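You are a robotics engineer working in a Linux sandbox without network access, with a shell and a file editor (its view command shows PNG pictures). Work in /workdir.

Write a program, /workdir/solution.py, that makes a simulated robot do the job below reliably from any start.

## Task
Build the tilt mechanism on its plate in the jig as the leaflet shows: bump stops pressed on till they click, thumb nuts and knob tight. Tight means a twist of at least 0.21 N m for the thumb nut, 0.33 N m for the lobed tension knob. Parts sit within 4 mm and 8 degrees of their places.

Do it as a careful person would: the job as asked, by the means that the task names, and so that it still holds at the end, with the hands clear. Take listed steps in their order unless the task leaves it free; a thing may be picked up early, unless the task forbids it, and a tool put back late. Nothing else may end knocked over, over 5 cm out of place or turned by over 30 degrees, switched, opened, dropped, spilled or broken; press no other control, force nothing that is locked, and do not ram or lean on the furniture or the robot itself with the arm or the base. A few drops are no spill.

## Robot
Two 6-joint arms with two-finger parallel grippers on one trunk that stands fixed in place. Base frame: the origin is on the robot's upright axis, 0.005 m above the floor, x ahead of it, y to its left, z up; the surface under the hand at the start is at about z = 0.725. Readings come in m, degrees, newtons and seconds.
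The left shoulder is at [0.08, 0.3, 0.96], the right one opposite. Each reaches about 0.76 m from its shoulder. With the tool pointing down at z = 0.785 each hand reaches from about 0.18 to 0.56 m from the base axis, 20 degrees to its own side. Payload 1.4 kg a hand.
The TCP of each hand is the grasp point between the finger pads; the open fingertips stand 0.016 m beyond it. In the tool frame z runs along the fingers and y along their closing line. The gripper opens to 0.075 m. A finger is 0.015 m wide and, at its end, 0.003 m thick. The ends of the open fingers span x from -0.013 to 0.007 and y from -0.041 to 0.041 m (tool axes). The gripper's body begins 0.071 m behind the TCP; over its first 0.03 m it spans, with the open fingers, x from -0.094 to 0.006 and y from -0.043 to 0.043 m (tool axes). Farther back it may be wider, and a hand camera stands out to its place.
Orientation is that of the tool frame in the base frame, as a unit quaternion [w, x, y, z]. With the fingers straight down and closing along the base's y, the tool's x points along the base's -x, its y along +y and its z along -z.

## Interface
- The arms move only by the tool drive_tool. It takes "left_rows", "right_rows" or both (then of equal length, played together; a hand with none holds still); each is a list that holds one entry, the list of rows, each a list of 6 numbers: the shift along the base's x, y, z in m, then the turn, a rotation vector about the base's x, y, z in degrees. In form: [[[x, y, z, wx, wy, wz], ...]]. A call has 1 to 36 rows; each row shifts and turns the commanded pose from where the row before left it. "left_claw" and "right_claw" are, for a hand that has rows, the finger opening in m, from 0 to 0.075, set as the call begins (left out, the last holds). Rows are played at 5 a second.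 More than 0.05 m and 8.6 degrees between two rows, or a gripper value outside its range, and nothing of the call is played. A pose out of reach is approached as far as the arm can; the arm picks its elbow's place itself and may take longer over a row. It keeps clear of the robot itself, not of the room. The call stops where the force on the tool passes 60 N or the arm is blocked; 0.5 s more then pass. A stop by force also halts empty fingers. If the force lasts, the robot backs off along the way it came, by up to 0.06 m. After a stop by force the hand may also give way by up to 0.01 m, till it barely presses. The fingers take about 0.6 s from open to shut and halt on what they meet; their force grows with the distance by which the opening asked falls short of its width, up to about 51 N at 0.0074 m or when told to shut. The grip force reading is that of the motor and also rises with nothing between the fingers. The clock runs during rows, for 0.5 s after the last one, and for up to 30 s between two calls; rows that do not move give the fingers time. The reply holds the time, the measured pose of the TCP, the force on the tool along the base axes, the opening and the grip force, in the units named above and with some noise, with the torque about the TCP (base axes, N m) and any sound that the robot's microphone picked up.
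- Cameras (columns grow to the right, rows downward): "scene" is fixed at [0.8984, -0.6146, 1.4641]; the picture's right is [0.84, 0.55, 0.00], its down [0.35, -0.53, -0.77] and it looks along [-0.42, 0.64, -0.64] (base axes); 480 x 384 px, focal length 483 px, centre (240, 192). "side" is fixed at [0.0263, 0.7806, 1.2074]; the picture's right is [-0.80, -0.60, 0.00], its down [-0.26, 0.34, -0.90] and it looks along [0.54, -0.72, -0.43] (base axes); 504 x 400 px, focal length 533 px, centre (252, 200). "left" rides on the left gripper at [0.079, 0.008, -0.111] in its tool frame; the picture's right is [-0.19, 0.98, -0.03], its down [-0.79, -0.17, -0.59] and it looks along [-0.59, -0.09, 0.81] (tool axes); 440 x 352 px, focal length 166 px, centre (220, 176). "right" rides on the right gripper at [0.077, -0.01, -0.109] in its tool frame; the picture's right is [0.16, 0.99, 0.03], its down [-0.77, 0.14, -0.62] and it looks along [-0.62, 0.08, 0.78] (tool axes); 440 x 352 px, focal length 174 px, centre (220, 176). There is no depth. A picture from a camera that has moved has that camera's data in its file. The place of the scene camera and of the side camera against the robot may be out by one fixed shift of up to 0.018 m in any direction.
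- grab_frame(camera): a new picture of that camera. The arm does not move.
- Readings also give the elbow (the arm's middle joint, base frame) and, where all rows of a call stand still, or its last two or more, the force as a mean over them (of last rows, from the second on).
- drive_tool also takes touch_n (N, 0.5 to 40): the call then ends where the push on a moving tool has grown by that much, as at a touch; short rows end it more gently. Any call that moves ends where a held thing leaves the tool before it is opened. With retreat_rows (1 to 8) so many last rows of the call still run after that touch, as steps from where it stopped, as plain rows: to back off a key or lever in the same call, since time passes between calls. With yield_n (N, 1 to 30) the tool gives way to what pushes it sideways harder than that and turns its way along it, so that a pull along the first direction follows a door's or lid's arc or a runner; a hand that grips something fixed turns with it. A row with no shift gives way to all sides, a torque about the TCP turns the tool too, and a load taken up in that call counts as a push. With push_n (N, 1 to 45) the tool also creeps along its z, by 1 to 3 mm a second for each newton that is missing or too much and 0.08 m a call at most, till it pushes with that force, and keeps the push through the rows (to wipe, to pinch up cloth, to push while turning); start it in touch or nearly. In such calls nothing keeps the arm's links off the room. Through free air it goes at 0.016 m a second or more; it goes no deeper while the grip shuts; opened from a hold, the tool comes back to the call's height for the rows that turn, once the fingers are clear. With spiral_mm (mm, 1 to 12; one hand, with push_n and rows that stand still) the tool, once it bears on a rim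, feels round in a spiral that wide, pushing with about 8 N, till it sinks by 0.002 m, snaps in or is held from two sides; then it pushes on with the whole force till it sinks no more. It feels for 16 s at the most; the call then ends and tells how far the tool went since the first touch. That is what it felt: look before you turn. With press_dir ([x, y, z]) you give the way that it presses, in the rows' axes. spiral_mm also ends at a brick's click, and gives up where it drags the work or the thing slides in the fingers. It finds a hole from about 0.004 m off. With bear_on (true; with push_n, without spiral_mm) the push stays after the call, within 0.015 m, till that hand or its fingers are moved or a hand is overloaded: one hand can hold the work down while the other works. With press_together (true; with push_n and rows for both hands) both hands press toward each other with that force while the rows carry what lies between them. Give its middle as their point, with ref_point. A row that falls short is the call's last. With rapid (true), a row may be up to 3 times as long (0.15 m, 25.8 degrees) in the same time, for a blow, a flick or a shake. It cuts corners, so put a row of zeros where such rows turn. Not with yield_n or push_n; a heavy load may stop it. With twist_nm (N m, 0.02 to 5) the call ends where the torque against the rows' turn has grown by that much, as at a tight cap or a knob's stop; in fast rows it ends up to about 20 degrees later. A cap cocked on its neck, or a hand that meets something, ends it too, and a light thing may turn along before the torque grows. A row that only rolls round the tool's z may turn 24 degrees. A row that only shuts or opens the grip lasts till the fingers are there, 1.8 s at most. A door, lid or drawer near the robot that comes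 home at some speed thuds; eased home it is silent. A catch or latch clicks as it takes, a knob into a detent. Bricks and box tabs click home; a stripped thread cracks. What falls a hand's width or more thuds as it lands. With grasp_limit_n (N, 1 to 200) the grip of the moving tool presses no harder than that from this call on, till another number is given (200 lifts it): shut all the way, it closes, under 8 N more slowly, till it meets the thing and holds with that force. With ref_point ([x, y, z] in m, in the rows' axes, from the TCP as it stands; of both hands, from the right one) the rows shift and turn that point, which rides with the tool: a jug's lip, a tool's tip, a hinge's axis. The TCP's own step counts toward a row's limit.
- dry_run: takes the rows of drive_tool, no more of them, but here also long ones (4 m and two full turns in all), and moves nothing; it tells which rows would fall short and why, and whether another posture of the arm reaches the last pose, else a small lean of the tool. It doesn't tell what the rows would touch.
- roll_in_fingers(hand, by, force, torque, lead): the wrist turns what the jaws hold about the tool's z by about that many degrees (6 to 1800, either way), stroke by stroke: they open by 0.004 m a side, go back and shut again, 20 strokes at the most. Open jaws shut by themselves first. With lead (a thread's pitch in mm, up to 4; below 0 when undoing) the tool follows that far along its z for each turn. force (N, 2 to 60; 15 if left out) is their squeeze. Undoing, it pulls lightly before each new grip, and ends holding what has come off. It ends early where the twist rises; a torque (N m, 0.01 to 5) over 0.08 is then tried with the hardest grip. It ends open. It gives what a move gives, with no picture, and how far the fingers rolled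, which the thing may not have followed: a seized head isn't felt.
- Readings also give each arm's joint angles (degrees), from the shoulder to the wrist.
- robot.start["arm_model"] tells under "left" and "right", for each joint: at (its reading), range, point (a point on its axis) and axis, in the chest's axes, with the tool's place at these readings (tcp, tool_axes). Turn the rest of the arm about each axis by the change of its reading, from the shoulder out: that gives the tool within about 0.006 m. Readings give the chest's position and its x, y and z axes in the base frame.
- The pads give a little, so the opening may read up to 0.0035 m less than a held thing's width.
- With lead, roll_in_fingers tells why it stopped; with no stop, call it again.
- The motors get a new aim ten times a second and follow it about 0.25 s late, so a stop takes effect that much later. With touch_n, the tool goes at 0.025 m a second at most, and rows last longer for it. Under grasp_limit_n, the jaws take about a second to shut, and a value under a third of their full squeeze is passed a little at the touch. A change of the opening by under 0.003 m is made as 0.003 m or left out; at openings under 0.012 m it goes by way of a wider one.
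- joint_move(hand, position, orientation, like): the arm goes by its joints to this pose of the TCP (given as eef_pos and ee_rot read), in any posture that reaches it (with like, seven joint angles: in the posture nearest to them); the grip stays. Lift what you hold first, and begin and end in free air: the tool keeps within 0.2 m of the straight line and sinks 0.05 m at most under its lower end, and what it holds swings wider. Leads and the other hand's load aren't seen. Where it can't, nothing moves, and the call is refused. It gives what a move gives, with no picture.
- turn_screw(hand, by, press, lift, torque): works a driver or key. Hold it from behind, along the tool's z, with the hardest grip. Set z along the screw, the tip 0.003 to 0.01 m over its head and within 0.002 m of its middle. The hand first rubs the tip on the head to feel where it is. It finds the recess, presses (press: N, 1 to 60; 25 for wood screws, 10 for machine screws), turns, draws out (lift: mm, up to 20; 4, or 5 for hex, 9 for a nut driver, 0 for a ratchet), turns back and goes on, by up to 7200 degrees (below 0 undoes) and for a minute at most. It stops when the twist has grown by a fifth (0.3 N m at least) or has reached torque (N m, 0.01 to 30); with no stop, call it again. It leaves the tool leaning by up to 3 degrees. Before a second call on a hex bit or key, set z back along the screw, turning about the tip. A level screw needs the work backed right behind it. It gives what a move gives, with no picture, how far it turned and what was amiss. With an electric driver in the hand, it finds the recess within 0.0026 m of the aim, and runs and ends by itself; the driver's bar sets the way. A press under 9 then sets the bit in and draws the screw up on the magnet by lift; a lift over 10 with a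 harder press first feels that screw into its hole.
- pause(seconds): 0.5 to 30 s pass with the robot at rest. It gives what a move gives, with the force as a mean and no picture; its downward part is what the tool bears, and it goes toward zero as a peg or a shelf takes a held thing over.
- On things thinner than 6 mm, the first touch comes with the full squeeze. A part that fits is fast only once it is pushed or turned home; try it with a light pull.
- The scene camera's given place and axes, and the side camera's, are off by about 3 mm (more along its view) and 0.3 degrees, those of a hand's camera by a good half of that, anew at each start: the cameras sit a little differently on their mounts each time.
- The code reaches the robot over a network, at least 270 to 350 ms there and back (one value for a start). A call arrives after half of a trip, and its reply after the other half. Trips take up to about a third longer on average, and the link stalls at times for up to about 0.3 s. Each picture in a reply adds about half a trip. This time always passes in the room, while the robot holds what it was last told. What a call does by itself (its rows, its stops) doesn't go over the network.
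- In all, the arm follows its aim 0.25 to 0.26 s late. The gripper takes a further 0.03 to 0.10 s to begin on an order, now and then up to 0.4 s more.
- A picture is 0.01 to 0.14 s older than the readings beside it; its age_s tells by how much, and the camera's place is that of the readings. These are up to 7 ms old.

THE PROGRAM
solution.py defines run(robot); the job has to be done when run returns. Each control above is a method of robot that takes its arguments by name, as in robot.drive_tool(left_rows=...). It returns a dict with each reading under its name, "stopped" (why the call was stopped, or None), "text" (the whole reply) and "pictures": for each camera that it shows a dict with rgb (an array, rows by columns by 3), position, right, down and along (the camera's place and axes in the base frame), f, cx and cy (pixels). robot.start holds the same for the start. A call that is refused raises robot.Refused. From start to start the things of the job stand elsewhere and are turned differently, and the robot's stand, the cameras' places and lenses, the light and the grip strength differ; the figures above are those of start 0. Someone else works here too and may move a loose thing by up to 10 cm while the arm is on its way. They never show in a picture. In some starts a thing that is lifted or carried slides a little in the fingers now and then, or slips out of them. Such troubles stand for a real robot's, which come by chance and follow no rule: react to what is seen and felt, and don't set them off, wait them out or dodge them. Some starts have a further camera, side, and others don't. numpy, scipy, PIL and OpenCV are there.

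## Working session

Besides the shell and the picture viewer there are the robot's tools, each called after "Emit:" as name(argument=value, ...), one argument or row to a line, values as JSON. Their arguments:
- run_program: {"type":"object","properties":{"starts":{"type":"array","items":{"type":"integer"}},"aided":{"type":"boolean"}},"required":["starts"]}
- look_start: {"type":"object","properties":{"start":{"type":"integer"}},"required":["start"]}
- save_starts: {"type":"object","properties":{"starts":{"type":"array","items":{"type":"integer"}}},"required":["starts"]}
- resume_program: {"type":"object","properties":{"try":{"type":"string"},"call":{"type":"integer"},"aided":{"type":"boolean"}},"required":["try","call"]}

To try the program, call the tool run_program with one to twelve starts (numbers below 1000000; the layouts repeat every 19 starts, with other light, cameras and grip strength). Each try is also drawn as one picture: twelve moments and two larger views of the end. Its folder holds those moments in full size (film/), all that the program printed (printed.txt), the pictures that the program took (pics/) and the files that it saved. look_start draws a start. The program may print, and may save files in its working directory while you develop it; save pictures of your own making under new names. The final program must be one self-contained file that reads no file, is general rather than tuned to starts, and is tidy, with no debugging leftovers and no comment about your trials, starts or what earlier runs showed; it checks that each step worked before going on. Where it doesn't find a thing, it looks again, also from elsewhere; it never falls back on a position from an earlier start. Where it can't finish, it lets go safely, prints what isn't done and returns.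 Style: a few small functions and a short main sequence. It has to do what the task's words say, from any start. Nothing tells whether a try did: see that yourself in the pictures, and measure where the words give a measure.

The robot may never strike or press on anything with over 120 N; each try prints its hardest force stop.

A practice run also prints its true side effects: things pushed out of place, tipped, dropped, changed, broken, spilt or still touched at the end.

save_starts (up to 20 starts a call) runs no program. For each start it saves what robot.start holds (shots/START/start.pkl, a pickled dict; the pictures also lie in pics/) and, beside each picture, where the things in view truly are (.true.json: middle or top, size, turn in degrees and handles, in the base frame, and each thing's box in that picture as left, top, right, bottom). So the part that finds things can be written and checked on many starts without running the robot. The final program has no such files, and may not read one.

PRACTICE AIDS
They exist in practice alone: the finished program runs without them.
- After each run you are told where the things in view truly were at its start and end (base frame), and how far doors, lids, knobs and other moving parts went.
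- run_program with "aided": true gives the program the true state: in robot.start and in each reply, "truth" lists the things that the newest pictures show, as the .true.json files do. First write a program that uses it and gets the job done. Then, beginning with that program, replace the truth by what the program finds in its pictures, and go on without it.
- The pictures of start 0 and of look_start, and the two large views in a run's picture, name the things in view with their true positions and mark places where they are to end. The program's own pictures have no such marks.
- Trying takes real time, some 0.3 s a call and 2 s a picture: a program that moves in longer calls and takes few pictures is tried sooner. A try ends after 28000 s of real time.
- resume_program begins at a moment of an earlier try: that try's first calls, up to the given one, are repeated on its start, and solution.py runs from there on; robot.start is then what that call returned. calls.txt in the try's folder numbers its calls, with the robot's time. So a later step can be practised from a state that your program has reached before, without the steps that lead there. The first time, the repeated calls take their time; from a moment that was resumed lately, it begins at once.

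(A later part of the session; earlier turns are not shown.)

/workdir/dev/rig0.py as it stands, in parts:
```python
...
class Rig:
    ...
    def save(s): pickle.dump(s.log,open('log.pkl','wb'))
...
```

View /workdir/tmp/a.png

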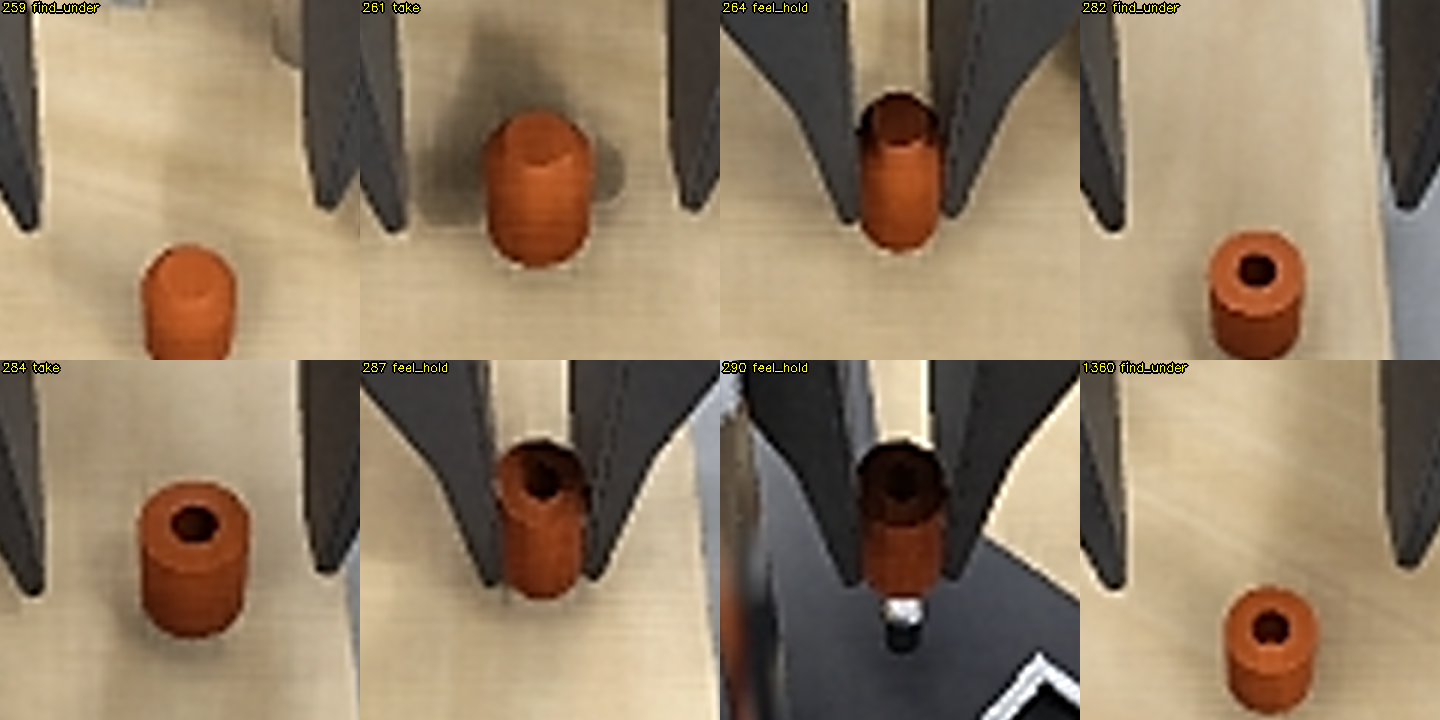

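```bash
cd /workdir; cat src/e_parts.py
```

```text
from d_shape import *
# ---------------------------------------------------------------- the jig and the parts

STUDS = [(28, 88), (-28, 88), (28, -80), (-28, -80)]
LONG_STUD = (0, -32)
LONG_STUD_SOLID = drum(8, 0, 99, *LONG_STUD)
FIXTURES = [
    loft(BOARD, (1, TABLE), (1, 0)), loft(PLATE, (1, 0), (1, PLATE_TOP)), LONG_STUD_SOLID, drum(6, 0, 15, 0, 32),
    *[drum(6, 0, 47, *stud) for stud in STUDS],
    *[drum(6, 0, 14, x, -32) for x in (-30, 30)],
    *[block((x - 10, x + 10), (-12, 20), (0, 10)) for x in (-30, 30)],
    *[block((x - 2, x + 2), (46, 66), (0, 28)) for x in (-30, 70)],
    *[block((-49, 49), (y - 7, y + 7), (0, 7)) for y in (-128, 128)],
    *[block((x - 7, x + 7), (y - 12, y + 12), (0, 7)) for x in (-92, 92) for y in (-104, 90)],
    *[drum(6, 0, 12, 74, y) for y in (172, 218, 264, 310)],
    *[drum(12, 0, 15, x, y) for x, y in ((20, 215), (90, -170), (91, -235), (95, -310))],
    *[block((x - 4, x + 4), (y - 12, y + 12), (0, 22)) for x, y in ((-68, 296), (-11, 296), (-50, 365), (60, 365))],
    *[block((-36, 36), (y - 4, y + 4), (0, 12)) for y in (-216, -316)], block((-24, -16), (334, 342), (0, 18))]


def spins(count, span=360):
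    return turn(Z, np.arange(count) * span / count)


SPINS, HALF_TURNS, ON_SIDE, ON_HEAD = spins(24), spins(2), turn(Y, 90), turn(Y, 180)
# Colours against the table's: the least and most of ln(red / green), ln(green / blue) and ln(brightness).
RED = [(0.5, 0.1, -1.5), (1.5, 3, 0.3)]
BRASS = [(0.1, 0.45, -2), (0.55, 3, 0.6)]
BLUE = [(-1.5, -1, -1.8), (0.05, -0.15, 0)]
WHITE = [(-0.05, -0.07, -0.55), (0.11, 0.15, 0.7)]
BLACK = [(-0.15, -0.15, -2.5), (0.2, 0.25, -0.75)]
SLATE = [(-0.12, -0.16, -1.2), (0.04, 0.02, 0.1)]
MIRROR = [(-0.06, -0.08, -1.2), (0.28, 0.45, 0.15)]


class Kind:
    """A kind of part, standing upright on its origin.

    Each grip is a closing line (None: any line across z), the point for the pads' middle and the width there.
    Its twins are the poses in which it works the same, its rests those in which it can lie on level ground.
    """

    def __init__(self, name, colour, sure_score, shape, grips, twins, rests):
        self.name, self.colour, self.sure_score, self.shape, self.grips = name, np.array(colour), sure_score, shape, grips
        self.twins, self.round, self.reversible = twins, len(twins) >= len(SPINS), len(twins) > len(SPINS)
        self.size = np.ptp(shape.corners, axis=0)
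        self.sway = min(0.55 * np.degrees(np.arctan2(self.size[:2].min(), self.size[2])), 17)
        self.middle = (shape.corners.min(0) + shape.corners.max(0)) / 2
        self.rests = self.set_down(np.concatenate(rests))

    def coloured(self, colours):
        return np.all((colours > self.colour[0]) & (colours < self.colour[1]), 1)

    def nearest_twin(self, pose, other):
        """Of the poses that are as good as this one, the most like the other."""
        twins = pose @ self.twins
        twin = twins[norm(turn_of(twins @ inv(other)), axis=1).argmin()]
        return twin @ turn(Z, self.round * turn_of(inv(twin) @ other)[2])

    def set_down(self, poses):
        """These poses, shifted so that the part's middle is over the origin and its lowest point at zero height."""
        poses = shift(-carry(poses, [self.middle])[:, 0]) @ poses
        return shift(-carry(poses, self.shape.corners)[..., 2].min(1)[:, None] * Z) @ poses


def tube(name, colour, sure_score, width, height, bore, grip_height):
    """A round part that works either way up."""
    return Kind(name, colour, sure_score, Shape([drum(width, 0, height)], [drum(bore, 0, height)]),
                [(None, grip_height * Z, width), (None, (height - grip_height) * Z, width), (Z, height / 2 * Z, height)],
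                np.r_[SPINS, SPINS @ shift(height * Z) @ ON_HEAD], [SPINS[:1], spins(12, 180) @ ON_SIDE])


SADDLE = [(-12, 0), (12, 0), (12, 22), (7.2, 22), (5.4, 18.3), (5.4, 10), (-5.4, 10), (-5.4, 18.3), (-7.2, 22), (-12, 22)]
LOBES = circle(36) * (44.6 + 3.1 * np.cos(np.arange(36) * np.pi / 3))[:, None]

STOP = Kind("bump stop", RED, 0.5, Shape([loft(circle(), (16, 0), (16, 17), (10, 21))], [drum(6.6, 0, 21)[:1]]),
            [(None, 11 * Z, 16), (Z, 10.5 * Z, 21)], SPINS, [[np.eye(4), ON_HEAD], SPINS @ ON_SIDE])
BUSH = Kind("saddle bush", WHITE, 0.45, Shape([carry(turn(Z, 90) @ turn(X, 90), loft(SADDLE, (1, -6), (1, 6)))]),
            [(Y, 16 * Z, 24), (X, 16 * Z, 12), (Z, 11 * Z, 22)], HALF_TURNS,
            [spins(12, 180), spins(12, 180) @ ON_HEAD, SPINS @ ON_SIDE, SPINS @ turn(X, 90)])
PIN = Kind("pivot pin", MIRROR, 0.5, Shape([rod((14, -42), (14, -38), (10, -38), (10, 38), (14, 38), (14, 42))]),
           [(Y, np.array([x, 0, 1.]), 10) for x in (-5, 5)], (HALF_TURNS[:, None] @ turn(X, np.arange(-18, 19, 9))).reshape(-1, 4, 4),
           [spins(36, 180)])
SMALL_SPRING = tube("small spring", BRASS, 0.38, 12.2, 14.6, 8.5, 10)
LEVER = Kind("height lever rod", MIRROR, 0.56,
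             Shape([rod((8, -45), (8, -39), (14, -39), (14, -35), (8, -35), (8, -25), (14, -25), (14, -21), (8, -21), (8, 105)),
                    block((-7, 7), (-34, -4), (-1.5, 1.5)), block((105, 139), (-10.5, 10.5), (-3, 3))]),
             [(Y, np.array([35, 0, 1.]), 8)], SPINS[:1], [spins(96)])
SLEEVE = tube("spacer sleeve", MIRROR, 0.66, 14, 30, 6.5, 21)
COVER = Kind("mechanism cover", SLATE, 0.55,
             Shape([block((-42, 42), (-99, 99), (0, 4)), drum(38, 4, 30, 0, 28)],
                   [drum(7.5, 0, 4, x, y - 4) for x, y in STUDS] + [drum(9.3, 0, 4, 0, -36), drum(28.5, 4, 30, 0, 28)[1:]]),
             [(None, np.array([0, 28, 17.]), 38)], SPINS[:1], [spins(96)])
NUT = Kind("thumb nut", BRASS, 0.55, Shape([drum(21.6, 4, 13)], [drum(6, 0, 13), drum(13, 0, 4)[:1]], [drum(13, 0, 4)]),
           [(None, 11 * Z, 22), (None, 7 * Z, 22), (Z, 6.5 * Z, 13)], SPINS,
           [[np.eye(4), ON_HEAD], SPINS @ ON_SIDE, SPINS @ turn(Y, 43)])
TENSION_SPRING = tube("tension spring", BLUE, 0.42, 21.6, 39.5, 14.5, 28)
DISC = tube("thrust disc", WHITE, 0.66, 32, 8, 9.2, 7)
KNOB = Kind("tension knob", BLACK, 0.62, Shape([loft(LOBES, (1, 9), (1, 28), (0.82, 32))], [], [drum(25, 0, 9)]),
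            [(turn(Z, angle)[:3, 0], z * Z, 43 if angle % 60 else 47.7) for z in (20, 11) for angle in range(0, 180, 30)], spins(6),
            [spins(5, 60), spins(5, 60) @ ON_HEAD, SPINS @ ON_SIDE @ turn(Z, 30)])
COVER.rests = shift(12 * Z) @ COVER.rests

# Where the parts go, in the leaflet's order, from how far above that they first meet their seat, and the push to get them in.
Seat = namedtuple("Seat", "kind pose rim force")
SEATS = [
    *[Seat(STOP, shift([x, -32, 4]), 10, 10) for x in (30, -30)],
    *[Seat(BUSH, shift([x, 4, 4]), 6, 14) for x in (30, -30)],
    Seat(PIN, shift([0, 4, 19.5]), 11, 5),
    Seat(SMALL_SPRING, shift([0, 32, 4]), 11, 3),
    Seat(LEVER, shift([0, 56, 20.5]), 11, 4),
    *[Seat(SLEEVE, shift([*stud, 4]), 43, 5) for stud in STUDS[::-1]],
    Seat(COVER, shift([0, 4, 34]), 65, 6),
    *[Seat(NUT, shift([*stud, 38]), 9, 5) for stud in STUDS],
    Seat(TENSION_SPRING, shift([*LONG_STUD, 38]), 61, 3),
    Seat(DISC, shift([*LONG_STUD, 78]), 21, 3),
    Seat(KNOB, shift([*LONG_STUD, 86]), 13, 5)]
TORQUES = {NUT: 0.21, KNOB: 0.33}
HOMES = {PIN: shift([-40, 296, 19.5]), LEVER: shift([-20, 365, 19.5]), DISC: shift([90, -235, 6])}


class Part:
    def __init__(self, kind, pose, score=1):
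        self.kind, self.pose, self.score, self.fitted, self.failures, self.moves = kind, pose, score, False, [], 0

    def overlaps(self, other):
        """Whether either part's middle lies in or close to the other's box."""
        return any(np.all(np.abs(carry(inv(a.pose), b.middle) - a.kind.middle) < a.kind.size / 2 + 4)
                   for a, b in ((self, other), (other, self)))

    @property
    def sure(self):
        return self.score > self.kind.sure_score

    @property
    def lying(self):
        return 20 < tilt_of(self.pose) < 160

    @property
    def middle(self):
        return carry(self.pose, self.kind.middle)

    @property
    def rests(self):
        """The ways in which the part can lie where it is."""
        return shift([*self.middle[:2], BARE.floor(self.middle)]) @ self.kind.rests

    @property
    def solids(self):
        return [carry(self.pose, solid) for solid in self.kind.shape.solids]


def solids_of(parts):
    return [solid for part in parts for solid in part.solids]


class Ground:
    """A map of the heights of the table, the jig and these solids: half mm over the table for each square mm."""
    CORNER, SIZE = np.array([-450, -720]), (1050, 1440)

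    def __init__(self, solids=()):
        self.maps = {0: np.zeros(self.SIZE, np.uint16)}
        for solid in sorted([*FIXTURES, *solids], key=lambda s: s[..., 2].max()):
            rings = (solid[..., :2] - self.CORNER)[..., ::-1].round().astype(np.int32)
            outline = rings[0] if np.ptp(rings, axis=0).max() < 1 else cv2.convexHull(rings.reshape(-1, 2))
            cv2.fillPoly(self.maps[0], [outline], 2 * float(solid[..., 2].max() - TABLE))

    def height(self, points, margin=0):
        """The greatest height within the margin round each point, or the least for a margin below zero."""
        if margin not in self.maps:
            disc = cv2.getStructuringElement(cv2.MORPH_ELLIPSE, (2 * abs(margin) + 1,) * 2)
            self.maps[margin] = (cv2.dilate if margin > 0 else cv2.erode)(self.maps[0], disc)
        rows, columns = ((points[..., k] + (0.5 - self.CORNER[k])).astype(int).clip(0, self.SIZE[k] - 1) for k in (0, 1))
        return self.maps[margin][rows, columns] / 2 + TABLE

    def floor(self, points):
        """The height without what is too narrow to stand on."""
        if "floor" not in self.maps:
            self.maps["floor"] = cv2.morphologyEx(self.maps[0], cv2.MORPH_OPEN, np.ones((25, 25)))
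        return self.height(points, "floor")

    def headroom(self, poses, points, margin):
        """How far each pose could sink before one of its points comes down on something."""
        points = carry(poses, points)
        return (points[..., 2] - self.height(points, margin)).min(-1)


BARE = Ground()
```

```bash
cd /workdir; cat src/h_find.py src/d_shape.py
```

```text
from g_plan import *
# ---------------------------------------------------------------- finding parts in the pictures

CELL, TILE = 3, 24
PALE = (BUSH, SLEEVE, DISC, PIN, LEVER)
EASIEST_FIRST = [LEVER, PIN, COVER, KNOB, DISC, TENSION_SPRING, STOP, NUT, SMALL_SPRING, BUSH, SLEEVE]
BORE_MOUTHS = {SLEEVE: (0, 30), KNOB: (0,)}
RESTING, LEANING = np.diag([3, 3, 0.7, 2, 2, 10]) ** 2, np.diag([3, 3, 3, 10, 10, 10]) ** 2


def grain(view):
    """For each pixel the direction of the edge there as a doubled angle, faint ones fading out, and whether it is free."""
    if not hasattr(view, "grain"):
        smooth = cv2.GaussianBlur(view.rgb, (0, 0), 0.7)
        slope = (cv2.Sobel(smooth, -1, 1, 0) + 1j * cv2.Sobel(smooth, -1, 0, 1)) / 8
        energy = np.sum(np.abs(slope) ** 2, -1)
        doubled = np.sum(slope ** 2, -1) / (energy + 12 + 4 * np.median(energy)) * view.free
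        view.grain = np.dstack([127 * doubled.real, 127 * doubled.imag, view.free]).astype(np.int8)
    return view.grain


def edge_scores(shape, poses, shifts, views):
    """How well a shape's edges run along the pictures' edges, from -1 to 1, for each pose with each shift.

    Edges in the shape's main direction count less, as any straight line would match those.
    """
    total, weight = np.zeros((2, len(poses), len(shifts)))
    for view in views:
        owner, points, normals, length = shape.edges(poses, view)
        local = np.float32((points - place_of(view.pose)) @ view.pose[:3, :3]).T[:, :, None] + np.float32(shifts @ view.pose[:3, :3]).T[:, None]
        pixels = np.float32(view.focal) * local[:2] / np.maximum(local[2], 1) + np.float32(view.centre + 0.5)[:, None, None]
        image = grain(view)
        found = image[pixels[1].clip(0, len(image) - 1).astype(int), pixels[0].clip(0, image.shape[1] - 1).astype(int)]
        shares = np.float32((owner == np.arange(len(poses))[:, None]) * np.minimum(length, 8))
        doubled = (normals @ [1, 1j]) ** 2
        bias = (shares @ doubled / (shares.sum(1) + 1))[owner]
        bias /= np.maximum(np.abs(bias) / 0.3, 1)
        doubled = np.complex64((doubled - bias) / (1 - np.abs(bias) ** 2) / 127)[:, None]
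        total += shares @ (found[..., 0] * doubled.real + found[..., 1] * doubled.imag)
        weight += shares @ found[..., 2]
    return total / (weight + 25)


def bore_scores(kind, poses, shifts, views):
    """How clearly the bores that face the views show as dark spots, from 0 to 1, for each pose with each shift."""
    total, weight = np.zeros((2, len(poses), len(shifts)))
    for view, height in product(views, BORE_MOUTHS.get(kind, ())):
        rings = carry(poses, loft(circle(6), (3.5, height), (13.5, height)).reshape(-1, 3))[:, None] + shifts[:, None]
        facing = np.sum(unit(place_of(view.pose) - rings[:, :, 0]) * poses[:, None, :3, 2], -1) * np.sign(height - 1)
        pixels = view.project(rings)
        light = np.log(sample(view.rgb, pixels).mean(-1) + 4)
        share = np.maximum(facing - 0.2, 0) * view.shows(pixels).all(-1)
        total += share * np.clip((np.median(light[..., 6:], -1) - light[..., :6].min(-1) - 0.25) / 0.5, 0, 1)
        weight += share
    return total / (weight + 0.05)


def match(kind, poses, shifts, views):
    return edge_scores(kind.shape, poses, shifts, views) + 0.3 * bore_scores(kind, poses, shifts, views)


def best_matches(kind, poses, shifts, views):
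    """The best few of these poses and the best that points the other way, each with its best shift and its score."""
    scores = match(kind, poses, shifts, views)
    order = np.argsort(-scores.max(1))
    reverse = order[poses[order, :3, 2] @ poses[order[0], :3, 2] < -0.5]
    return [(scores[i].max(), shift(shifts[scores[i].argmax()]) @ poses[i]) for i in dict.fromkeys([*order[:3], *reverse[:1]])]


def colours_at(view, pixels):
    red, green, blue = np.log(sample(cv2.blur(view.rgb, (3, 3)), pixels).clip(3) / view.hand.white).T
    return np.float32(np.c_[red - green, green - blue, np.log(np.exp([red, green, blue]).mean(0))])


def score_of(kind, pose, views):
    """How well the views show a part at this pose; the wrong colour halves the score."""
    inside = carry(pose, 0.25 * kind.middle + 0.75 * kind.shape.points)
    share = sum(kind.coloured(colours_at(view, view.project(inside))).mean() / len(views) for view in views)
    return match(kind, pose[None], np.zeros((1, 3)), views)[0, 0] * min(0.5 + 1.7 * share, 1)


def settle(kind, pose, views, doubt=RESTING):
    """A guess of a part's pose fitted to the views, with its score."""
    pose = fit_shape(kind.shape, pose, views, doubt, (4, 3, 2, 1.5))[0]
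    return score_of(kind, pose, views), pose


def locate(part, view, reach=9):
    """A part's score and pose in a new view, near where it was thought to be; farther if the view shows little of the jig."""
    kind, poses, views, reach = part.kind, part.pose[None], [view], reach + 8 * (view.agree < 80)
    if kind not in (COVER, *HOMES):
        poses = np.r_[poses, part.rests]
    steps = np.linspace(-reach, reach, reach + 1)
    guesses = best_matches(kind, poses, plan_points(steps, steps, 0).reshape(-1, 3), views)
    found = [settle(kind, pose, views) for _, pose in [(part.score, part.pose)] + guesses]
    found = [(score, kind.nearest_twin(pose, part.pose)) for score, pose in found]
    return max(found, key=lambda guess: guess[0] + bonus(guess[1], part.pose))


def bonus(pose, before=None):
    """Parts mostly stand upright, and mostly stay on the face that they lay on."""
    tilt = tilt_of(pose)
    return 0.06 * (tilt < 10) + 0.12 * (before is not None and abs(tilt - tilt_of(before)) < 15 and not 25 < tilt < 65)


def best_views(views, point, ground, count=4):
    """The nearest views in which nothing that is known stands before this point."""
    good = []
    for view in views:
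        sight = place_of(view.pose) - point
        ray = point + unit(sight) * np.arange(24, 140, 2.)[:, None]
        if view.depth(point) > 60 and view.shows(view.project(point)) and np.all(ray[:, 2] > ground.height(ray)):
            good.append((norm(sight), view))
    return [view for _, view in sorted(good, key=lambda pair: pair[0])[:count]]


class Search:
    """A search for parts among the cells of a level grid that are marked as open."""

    def __init__(self, views, cells, open_cells):
        self.views, self.cells, self.open, self.seen = views, cells, open_cells, []
        self.found, self.untried = defaultdict(list), defaultdict(open_cells.copy)
        self.cells[..., 2] = BARE.floor(cells)
        points = self.cells + 6 * Z
        for view in views:
            shown = np.nonzero(open_cells & view.shows(view.project(points)) & (view.depth(points) > 40))
            pixels = view.project(points[shown])
            edges = grain(view)[..., :2] / np.float32(127)
            cornered = cv2.blur(norm(edges, axis=-1), (15, 15)) - norm(cv2.blur(edges, (15, 15)), axis=-1)
            weights = (200 / norm(points[shown] - place_of(view.pose), axis=-1)) ** 4
            self.seen.append((shown, colours_at(view, pixels), sample(cornered, pixels) > 0.12, np.float32(weights)))

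    def likely(self, kind):
        """How much of what the pictures show round each cell looks like this kind, or at least like some small thing."""
        votes, total = np.zeros((2,) + self.cells.shape[:2])
        for shown, colours, cornered, weights in self.seen:
            votes[shown] += weights * np.maximum(kind.coloured(colours) * (cornered if kind in PALE else 1), 0.22 * cornered)
            total[shown] += weights
        window = (int(kind.size.min() / CELL / 2) | 1,) * 2
        likely = cv2.blur(votes / (total + 0.1) * self.open, (31, 31) if kind is COVER else window) * self.open
        return likely * np.where(self.cells[..., 2] < 0, 0.5, 1) if kind is COVER else likely

    def guesses(self, kind, ground, least):
        """For each patch of likely cells that has not been tried yet the best few ways to lie there, each with its score."""
        likely = self.likely(kind) * (ground.height(self.cells, 2) < self.cells[..., 2] + (16 if kind is COVER else 2))
        least *= {COVER: 1.6 * likely.max(), SMALL_SPRING: 0.5}.get(kind, 1)
        for _ in range(200):
            index = np.unravel_index((likely * self.untried[kind]).argmax(), likely.shape)
            if likely[index] < max(least, 0.15):
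                break
            peak = self.cells[index]
            patch = (norm((self.cells - peak)[..., :2], axis=-1) < TILE / 2 + 1) & self.untried[kind]
            shifts, self.untried[kind][patch] = self.cells[patch & (likely > 0.3 * likely[index])] - peak, False
            yield best_matches(kind, shift(peak) @ kind.rests, shifts, best_views(self.views, peak + 10 * Z, ground))

    def find(self, kind, count, parts, least):
        """Guesses at the so many parts of a kind that are missing, where they are at least this likely; the best first."""
        ground, found = Ground(solids_of(parts)), self.found[kind]
        if kind in HOMES:
            score, pose = settle(kind, HOMES[kind], best_views(self.views, carry(HOMES[kind], kind.middle), ground))
            found.append((2 * score, pose))
        if not any(kind in HOMES and part.sure for part in apart(kind, found, parts)):
            for patch in sorted(self.guesses(kind, ground, least), key=lambda patch: -patch[0][0])[:2 * count + 4]:
                views = best_views(self.views, carry(patch[0][1], kind.middle), ground)
                found += [settle(kind, pose, views) for _, pose in patch]
        return apart(kind, found, parts)


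def apart(kind, found, parts):
    """The fair ones of these scored poses as parts, the best first, without those that overlap the jig or another part."""
    kept = []
    for score, pose in sorted(found, key=lambda guess: -guess[0] - bonus(guess[1])):
        part = Part(kind, pose, score)
        sunk = kind not in HOMES and part.middle[2] < BARE.height(part.middle, -1) + 2
        if score > kind.sure_score / 2 and not sunk and not any(part.overlaps(other) for other in parts + kept):
            kept.append(part)
    return kept
from c_view import *
# ---------------------------------------------------------------- shapes, and fitting them to pictures

def circle(count=24):
    return carry(turn(Z, np.arange(count) * 360 / count), [X / 2])[:, 0, :2]


def loft(outline, *levels):
    """A solid as a stack of counter-clockwise rings: the outline at each scale and height."""
    return np.array([np.c_[scale * np.array(outline), np.full(len(outline), z)] for scale, z in levels])


def drum(diameter, low, high, x=0, y=0):
    return loft(circle(12 if diameter < 10 else 24), (diameter, low), (diameter, high)) + [x, y, 0]


def block(xs, ys, zs):
    return loft([(xs[0], ys[0]), (xs[1], ys[0]), (xs[1], ys[1]), (xs[0], ys[1])], (1, zs[0]), (1, zs[1]))


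def rod(*levels):
    return carry(turn(Y, 90), loft(circle(), *levels))


def edges_of(solid, hole):
    """Rows of a point on an edge, its direction, the normals of its two faces, its length and whether it is sharp."""
    runs = np.roll(solid, -1, 1) - solid
    up = unit(np.cross(solid[0], runs[0]).sum(0)) + 0 * solid[:1]
    sides = unit(np.cross(runs[:-1], np.diff(solid, axis=0)))
    faces = np.r_[-up, up][:len(solid)] if hole else np.r_[-up, sides, up]
    edges = [(solid, runs, faces, faces)] if hole else [
        (solid, runs, faces[1:], faces[:-1]), (solid[:-1], np.diff(solid, axis=0), np.roll(sides, 1, 1), sides)]
    rows = []
    for start, run, first, second in np.concatenate([np.stack(edge, -2).reshape(-1, 4, 3) for edge in edges]):
        count = int(norm(run) / min(3.5 + norm(run) / 25, 10)) + 1
        if hole or np.cross(first, second) @ run > 1e-6:
            rows += [np.r_[start + (k + 0.5) / count * run, unit(run), first, second, norm(run) / count,
                           hole or first @ second < 0.6] for k in range(count)]
    return rows


class Shape:
    """Solids, the holes through them, and solids that are mostly out of sight."""

    def __init__(self, solids, holes=(), hidden=()):
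        self.solids = [*solids, *hidden]
        self.corners = np.concatenate([solid.reshape(-1, 3) for solid in self.solids])
        rows = np.array(sum([edges_of(s, False) for s in solids] + [edges_of(h, True) for h in holes], []))
        self.points, self.along, self.first, self.second = np.split(rows[:, :12], 4, axis=1)
        self.length, self.sharp = rows[:, 12], rows[:, 13] > 0

    def edges(self, poses, view):
        """The edge points that face a view: whose pose they are, their places, normals in the picture, lengths in pixels."""
        sight = carry(inv(poses), [place_of(view.pose)]) - self.points
        first, second = np.sum(sight * self.first, -1) > 0, np.sum(sight * self.second, -1) > 0
        owner, index = np.nonzero((first != second) | (first & self.sharp))
        points, along = (np.einsum("nij,nj->ni", poses[owner, :3, :3], local[index]) for local in (self.points, self.along))
        points += place_of(poses)[owner]
        run = view.project(points + along) - view.project(points)
        return owner, points, unit(run)[:, ::-1] * [1, -1], norm(run, axis=1) * self.length[index]


def find_edges(shape, pose, view, reach):
    """The shape's edge points with the pixels found for them, their normals and weights."""
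    _, points, normals, length = shape.edges(pose[None], view)
    pixels = view.project(points)
    keep = view.shows(pixels) & (view.depth(points) > 30)
    points, normals, pixels, weights = points[keep], normals[keep], pixels[keep], (np.minimum(length, 3) / 3)[keep]
    if not keep.any():
        return points, pixels, normals, weights, weights
    offsets, steps = edge_profiles(view.rgb, pixels, normals, reach)
    offsets, heights = strongest(offsets, norm(steps, axis=-1), reach)
    return points, pixels + normals * offsets[:, None], normals, weights, heights ** 2 / (heights ** 2 + 25 ** 2)


def fit_shape(shape, pose, views, cover, reaches=(3, 2, 1.5, 1.5), expected=None):
    """Move a shape onto its edges in the views; cover tells how far it may be from where it is expected.

    Returns the pose, the pictures' information on it and the share of edges that were found.
    """
    expected = pose if expected is None else expected
    for reach in reaches:
        found = [(view, *find_edges(shape, pose, view, reach)) for view in views]
        start, spread = pose, max(reach / 4, 0.4)
        for _ in range(3):
            weight, pull, agree, total = np.zeros((6, 6)), inv(cover) @ step_between(expected, pose), 0, 1e-9
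            for view, points, pixels, normals, share, clear in found:
                points = carry(pose @ inv(start), points)
                miss = np.sum((view.project(points) - pixels) * normals, 1)
                slopes = view.slopes(points, normals)
                slopes = np.c_[slopes, np.radians(np.cross(points - place_of(pose), slopes))]
                trust = share * clear / (spread ** 2 + miss ** 2)
                weight += slopes.T @ (slopes * trust[:, None])
                pull += slopes.T @ (trust * miss)
                agree, total = agree + np.sum(share * clear * (np.abs(miss) < 0.8)), total + share.sum()
            pose = stepped(pose, -np.linalg.solve(weight + inv(cover), pull))
    return pose, weight, agree / total
```

```bash
cd /workdir; M=1 dev/cr 019_start31 -134,92,0 30 6 109 111 119; cp tmp/a.png tmp/a1.png; M=1 dev/cr 019_start52 -139,78,0 30 6 95 97 105 107; cp tmp/a.png tmp/a2.png; python3 -c "
from PIL import Image
a,b=Image.open('tmp/a1.png'),Image.open('tmp/a2.png')
c=Image.new('RGB',(max(a.width,b.width),a.height+b.height));c.paste(a,(0,0));c.paste(b,(0,a.height));c.save('tmp/a.png')"; W=150 dev/lg 019_start52 92 107 '< move_part|> take'
```

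```text
 92 186 look 127 [0.1 -1.07 -0.86 0.02 0.19 -0.02]
 92 186 < locate (0.70 [-95.9 -5.2 0.2] t0.2)
 92 186 > move_part bush[-138.5 78 -1.5] t0 h40 s0.58
 92 186 < plan (Way(right c1.0 w12 at[-137 76 11] lean16 hd-230 ->[-95 -320 0] t0) False)
 93 193 l cross 25r [-165.4 489.1 196.6] err [0.7 2 0.2 0.2 0 -0.2] F [1 0 -0] gap 45.5 
 94 200 r glide 31r [-136.8 75.8 50.5] err [0.2 -0.5 -0.7 -0.1 0 0] F [0 0 -0] gap 20.3 
 95 200 look 83 [-1.23 0.2 -0.61 -0.33 0.05 0.08]
 95 200 < locate (0.56 [-139.2 78.6 -12.7] t0.5)
 96 204 r glide 10r [-137.9 78.1 24.3] err [-0.3 1.1 7.1 0.2 0.1 -0.1] F [-2 -2 2] gap 20.3 
 97 204 look 70 [-0.61 -0.08 0.37 -0.09 0.01 -0.05]
 98 206 r glide 7r [-136.9 78.5 15.6] err [1 1.3 4.4 0.1 -0.1 0] F [-1 0 2] gap 20.2 
 99 209 r glide 7r [-135.3 78.4 15.9] err [2.7 1.3 4.7 0.7 -0.8 -0.1] F [1 0 3] gap 20.2 
 100 211 r glide 7r [-136.1 80.7 15.9] err [1.8 3.6 4.7 0.3 -0.4 0.1] F [5 4 2] gap 20.2 
 101 213 r go 5r [-132.8 80.7 17.8] err [5 3.6 6.6 0.8 -1.3 -0.2] F [0 0 5] gap 0.0 
 102 214 r go 3r [-132.9 80.4 15.9] err [4.8 3.3 4.6 0.8 -1.1 0.1] F [0 0 4] gap 19.5 
 102 214 ! FAILED take the saddle bush is not between the fingers
 102 214 > move_part bush[-139.4 78.8 -2] t1 h40 s0.56
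 102 214 < plan (Way(right c1.1 w12 at[-139 78 13] lean-4 hd-50 ->[-95 -320 0] t1) False)
 103 217 r cross 1r [-143 70.4 22.6] err [-5.1 -6.9 -17.1 -1.4 1.6 0.1] F [-1 0 -3] gap 19.5 
 104 224 r glide 33r [-142.4 74.8 42.5] err [-3.5 -3.5 -10.9 -0.5 0.9 0.2] F [-1 -1 -0] gap 19.5 
 105 224 look 96 [-1.04 1.23 -0.83 -0.11 0.09 0.09]
 105 224 < locate (0.43 [-147.4 75.7 -12] t1.2)
 105 224 ! FAILED find_under the saddle bush lies otherwise than thought
 105 224 ! FAILED take the saddle bush lies otherwise than thought
 105 224 > move_part bush[-147.6 75.7 -1] t1 h33 s0.43
 105 224 < plan (Way(right c0.4 w24 at[-148 76 12] lean-1 hd33 ->[-95 -320 0] t1) False)
 106 231 r glide 20r [-148 72.8 48] err [-0.2 -2.9 -4 -0.3 0.2 -0.3] F [0 -1 0] gap 47.5 
 107 231 look 113 [-0.36 -0.06 -0.73 0.02 0.11 -0.12]
 107 231 < locate (0.58 [-132.3 80.9 -5.7] t91.0)
 107 231 ! FAILED find_under the saddle bush lies otherwise than thought
 107 231 ! FAILED take the saddle bush lies otherwise than thought
 107 231 > survey 
```

View /workdir/tmp/a.png

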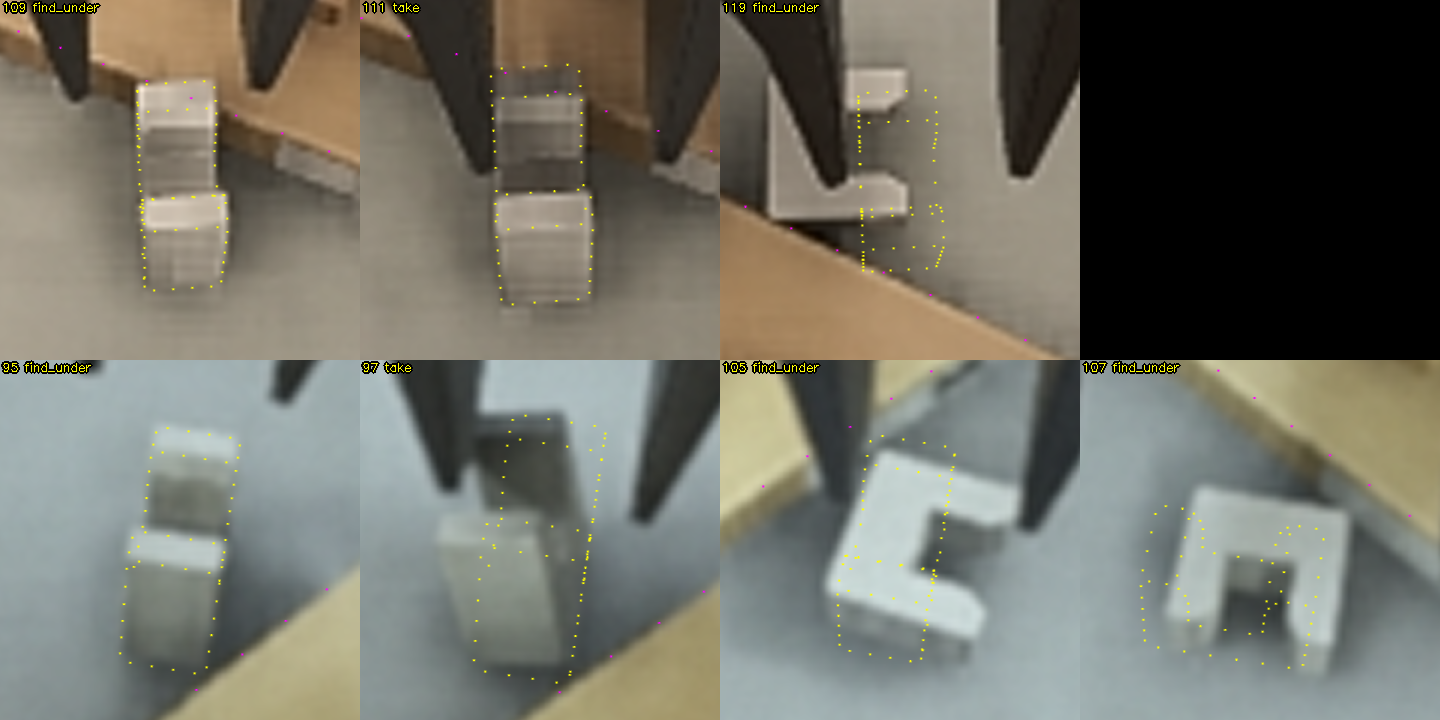

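```bash
cd /workdir; W=170 dev/lg 019_start21 620 680 '> take|> insert' | cut -d' ' -f2,4- | head -80
```

```text
620 look 116 [-0.88 -0.18 -0.01 -0.04 -0.04 -0.06]
620 < move_part True
620 FITTED Seat(thumb nut [28 88 38]) seen 0.53 [1 0 0.4 -0.3 -2.5 -0.8]
620 > fit Seat(thumb nut [-28 88 38])
620 > move_part nut[-93.9 -333.8 6.5] t2 h-3 s0.74 Seat(thumb nut [-28 88 38])
620 < plan (Way(right c2.5 w22 at[-94 -334 19] lean-0 hd12 ->[-28 88 38] t0) True)
621 l cross 13r [-17.1 449.5 191.2] err [1.6 0.9 0.6 0.2 -0.3 0.2] F [3 1 1] gap 45.7 
622 r glide 16r [-93.5 -334.2 59.3] err [0.4 -0.2 0.3 -0.1 0.2 -0.2] F [-7 1 1] gap 46.1 
623 look 136 [-0.31 -0.69 -0.39 0.08 -0.08 -0.13]
623 < locate (0.72 [-94.3 -334.5 0] t0.8)
624 r glide 10r [-94.1 -334.3 24.4] err [0.1 0.4 -0.6 -0.1 -0.1 0.2] F [-1 0 0] gap 46.1 
625 look 122 [0.1 -0.15 -0.32 -0.01 -0.03 0.03]
626 r glide 7r [-93.1 -334.1 18] err [1.2 0.7 -1 0 -0.2 0.3] F [1 0 -0] gap 46.1 
627 r glide 7r [-93.1 -334.8 20.3] err [1.2 0 1.3 -0.2 -0.1 -0.2] F [1 0 1] gap 46.1 
628 r glide 7r [-95.2 -333.5 17.7] err [-0.9 1.3 -1.3 0.1 -0.1 0] F [2 1 -0] gap 46.1 
629 r go 5r [-94 -333.9 19.2] err [0.3 0.8 0.2 -0.1 0.1 -0.1] F [-1 0 0] gap 19.6 
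630 look 130 [0.42 0.35 -0.46 0.04 -0.01 0.09]
630 hold moved [0.3 0.1 0 0 0.1 0]
631 r glide 11r [-93.6 -333.5 44.4] err [0.1 -0.1 0.5 0 0 -0.1] F [0 -1 0] gap 19.6 part [-94.4 -333.6 25.6] t0.9 
631 > start_thread right Seat(thumb nut [-28 88 38]) 
632 r glide 28r [-27.7 87.8 77.2] err [0.6 -0.5 -0.6 0.1 -0.1 0.2] F [4 5 -2] gap 19.6 Tz -0.03 part [-27.4 87.5 58.4] t0.1 
633 look 86 [0 -0.31 0.82 -0.08 -0.06 0]
633 hold moved [0 0.1 0.8 0 0.1 0]
634 r glide 7r [-28 87.9 71.1] err [0.3 -0.4 0.4 0 -0.2 -0.2] F [1 2 1] gap 19.6 Tz -0.01 part [-27.6 87.6 51.4] t0.2 
635 r land 8r [-27.3 89.4 66.2] err [1 1.1 1.1 0.1 -0.3 0.2] F [-3 -4 0] gap 19.6 Tz -0.02 part [-26.9 89.1 46.6] t0.3 
636 r press5/0 7r [-26.6 88.6 66.2] err [1.7 0.3 1.2 0.3 0 -0.1] F [-3 -3 -0] gap 19.6 Tz 0.01 part [-26.3 88.4 46.6] t0.3 
637 r start_thread 14r [-28.8 88.6 69.1] err [-1.1 0.3 3.9 -0.3 0 0.5] F [-1 -1 2] gap 19.6 Tz 0.04 part [-29.1 88.1 49.5] t0.3 
638 r land 4r [-27.7 89.2 69.6] err [-0.1 0.9 4.4 0.1 -0.3 0.3] F [5 6 0] gap 19.6 Tz 0.04 part [-27.9 88.9 50] t0.3 
639 r land 8r [-33.9 82.3 68.7] err [-6.2 -6 -7.5 -1.8 1.6 0.1] F [-4 -6 -0] gap 19.6 Tz 0.02 part [-34.7 81.4 49.2] t2.3 
640 r start_thread 14r [-28.8 87.5 73] err [-0.5 -0.8 -3.2 0.1 0.2 0.1] F [2 3 0] gap 19.6 Tz -0.04 part [-28.6 87.2 53.4] t0.2 
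641 r go 1r [-28.8 87.5 72.8] err [-0.6 -0.8 -2.8 0.1 0.2 0.1] F [1 2 -0] gap 19.6 Tz -0.04 part [-28.7 87.2 53.2] t0.2 
642 r glide 7r [-29 87.9 68.2] err [-0.8 -0.5 -2.4 0.1 0.1 0.2] F [1 0 -0] gap 19.6 Tz 0.02 part [-28.8 87.6 48.6] t0.2 
643 r glide 7r [-27.5 88.2 71] err [0.7 -0.1 0.4 0.1 0 -0.1] F [1 2 -0] gap 19.6 Tz 0.02 part [-27.3 87.9 51.4] t0.1 
644 r land 8r [-28.9 87.6 63.4] err [-0.6 -0.8 -1.8 -0.3 0.3 -0.2] F [-3 -5 -2] gap 19.6 Tz 0.04 part [-28.7 87.1 43.7] t0.4 
645 r press5/3 36r [-28.9 89.2 63.3] err [-0.6 0.9 -1.8 0.1 0.1 0.2] F [2 3 3] gap 19.2 Tz 0.01 part [-28.6 88.9 43.7] t0.2 
646 r start_thread 14r [-33.4 91.1 66.1] err [-5.7 2.8 3.8 -0.9 0.4 0.2] F [-5 -3 3] gap 19.6 Tz 0.00 part [-33.8 90.5 46.5] t0.9 
647 r land 4r [-32.7 90.9 66.7] err [-5 2.6 4.3 -0.7 0.3 0.2] F [-1 1 2] gap 19.6 Tz 0.03 part [-33.1 90.4 47.1] t0.8 
648 r land 8r [-33.4 90.7 67.8] err [-5.7 2.4 -5.5 -0.8 0.7 0.2] F [4 9 -2] gap 19.6 Tz -0.08 part [-33.9 90.1 48.2] t1.0 
649 r start_thread 14r [-29.5 88.5 68.2] err [-1.2 0.2 -5.1 -0.4 0 -0.2] F [-1 -1 -1] gap 19.2 Tz -0.06 part [-29.2 88 48.6] t0.4 
650 r go 1r [-29.8 86.8 71.8] err [-1.5 -1.6 -3.8 -0.3 0.1 -0.2] F [0 1 -2] gap 19.2 Tz -0.03 part [-29.6 86.3 52.2] t0.3 
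651 r glide 7r [-29.1 88.5 69.5] err [-0.9 0.2 -1.1 -0.1 0.1 0.1] F [6 7 -1] gap 19.2 Tz 0.00 part [-28.9 88.2 49.9] t0.1 
652 r glide 7r [-26.9 88.2 72.7] err [1.3 -0.2 2 0.1 0 -0.1] F [-5 -7 -0] gap 19.2 Tz -0.03 part [-26.7 87.9 53] t0.1 
653 r glide 7r [-27.2 88.4 72.1] err [1 0 1.5 0 -0.1 -0.1] F [0 1 -0] gap 19.2 Tz -0.01 part [-26.9 88 52.5] t0.1 
654 r land 8r [-28.8 87.5 63.6] err [-0.5 -0.8 -1.5 -0.3 0.3 -0.1] F [-1 -2 -1] gap 19.2 Tz 0.02 part [-28.6 87.1 44] t0.4 
655 r press5/5 36r [-28.8 88.4 63.4] err [-0.5 0 -1.8 0.1 0 -0.1] F [5 6 0] gap 19.2 Tz 0.05 part [-28.5 88.1 43.7] t0.1 
656 r start_thread 14r [-32 90.9 65.4] err [-4.3 2.6 3 -0.5 0 0.2] F [-4 -4 1] gap 19.2 Tz 0.05 part [-32.3 90.4 45.8] t0.5 
657 r land 4r [-32.8 91.2 66.9] err [-5.1 2.9 4.5 -0.7 0.3 0.5] F [3 6 2] gap 19.2 Tz -0.03 part [-33.2 90.6 47.3] t0.8 
658 r land 8r [-34 91 67.3] err [-6.3 2.7 -6 -0.9 0.7 0.1] F [0 3 -0] gap 19.2 Tz -0.06 part [-34.5 90.4 47.7] t1.2 
659 r start_thread 14r [-28.9 87.1 64.6] err [-0.6 -1.3 -8.8 -0.6 0.4 -0.2] F [2 2 -2] gap 19.2 Tz -0.04 part [-28.8 86.5 45] t0.7 
660 r go 1r [-28.8 87.9 71.6] err [-0.5 -0.4 -4.1 -0.3 0.1 -0.1] F [0 1 -1] gap 19.2 Tz -0.02 part [-28.6 87.5 51.9] t0.4 
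661 look 81 [-0.58 1.15 0.13 -0.07 0.03 0.06]
661 hold moved [0.1 0.3 -0.1 -0.1 0.7 0]
662 r glide 7r [-27.2 89.7 72] err [0.8 0.7 1.4 0.2 -0.1 -0.1] F [0 0 -1] gap 19.2 Tz 0.02 part [-27.1 89.3 52.4] t0.2 
663 r glide 7r [-28.7 88.4 69] err [-0.6 -0.6 -1.5 -0.1 -0.1 0.1] F [-1 -2 -1] gap 19.2 Tz 0.01 part [-28.6 87.8 49.5] t0.1 
664 r glide 7r [-28.3 89.2 71.9] err [-0.3 0.2 1.4 0.1 0.1 0.1] F [-1 -1 0] gap 19.2 Tz -0.05 part [-28.3 88.7 52.4] t0.1 
665 r land 8r [-27.9 88 65.4] err [0.1 -1 0.4 0 0.2 -0.1] F [-4 -5 -1] gap 19.2 Tz -0.05 part [-27.9 87.5 45.9] t0.2 
666 r press5/0 7r [-29.2 88 63.1] err [-1.2 -1 -2 -0.2 0.3 0.2] F [-3 -2 1] gap 19.2 Tz 0.00 part [-29.3 87.4 43.5] t0.4 
667 r start_thread 14r [-30.5 90.3 65] err [-3.5 2.2 2.9 -0.4 0.2 0.5] F [-1 2 3] gap 19.2 Tz 0.04 part [-31.1 90.1 45.4] t0.4 
668 r land 4r [-30 89.9 64.9] err [-3 1.8 2.9 -0.3 0 0.3] F [-5 -5 -1] gap 19.2 Tz 0.02 part [-30.6 89.7 45.4] t0.3 
669 r land 8r [-33.1 90.8 66.9] err [-6.1 2.6 -6.2 -1.2 0.8 0.1] F [-6 -6 -2] gap 19.2 Tz -0.05 part [-33.9 90.2 47.4] t1.4 
670 r start_thread 14r [-27.6 88 63.8] err [0.5 -1.1 -9.3 -0.5 0 -0.7] F [6 8 -4] gap 19.2 Tz -0.07 part [-27.5 87.2 44.3] t0.5 
671 r go 1r [-28.5 88.3 63.5] err [-0.5 -0.7 -12.1 -0.6 0.2 -0.5] F [1 2 -4] gap 19.2 Tz -0.08 part [-28.5 87.6 43.9] t0.6 
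672 r glide 7r [-28.2 88.9 68.5] err [-0.1 -0.1 -2 0 0.1 -0.2] F [2 2 -0] gap 19.2 Tz 0.01 part [-28.2 88.4 49] t0.1 
673 r glide 7r [-27.5 90.6 73.6] err [0.5 1.6 3.1 0.2 -0.3 0] F [6 6 -1] gap 19.2 Tz -0.06 part [-27.4 90.2 54.1] t0.3 
674 r glide 7r [-29.8 88.5 68.6] err [-1.8 -0.5 -2 -0.2 0.2 0.3] F [-3 -6 -1] gap 19.2 Tz 0.02 part [-29.9 87.9 49] t0.3 
675 r land 8r [-27.6 88.4 66.9] err [0.5 -0.6 1.8 -0.3 0.1 -0.2] F [-6 -6 -1] gap 19.2 Tz -0.01 part [-27.6 87.8 47.3] t0.3 
676 r press5/3 36r [-28.1 87.3 62.4] err [0 -1.7 -2.7 -0.3 0.1 0.4] F [-6 -6 1] gap 19.2 Tz 0.00 part [-28 86.7 42.8] t0.3 
677 r start_thread 14r [-31.2 90.8 65] err [-4.2 2.6 3.6 -0.7 0.4 0.5] F [-7 -5 2] gap 19.2 Tz 0.05 part [-31.9 90.4 45.4] t0.8 
678 r land 4r [-31 90.6 65.5] err [-4 2.5 4.1 -0.7 0.3 0.5] F [-3 -2 0] gap 19.2 Tz 0.00 part [-31.6 90.3 45.9] t0.7 
679 r land 8r [-32.6 90.8 66.2] err [-5.6 2.7 -6.2 -1.1 0.7 0.1] F [-12 -11 -3] gap 19.2 Tz 0.01 part [-33.4 90.3 46.7] t1.3 
680 r start_thread 14r [-28.2 89.1 63.8] err [-0.1 0 -8.6 -0.6 -0.1 -0.3] F [6 8 -4] gap 19.2 Tz -0.04 part [-28.1 88.3 44.3] t0.6 
```

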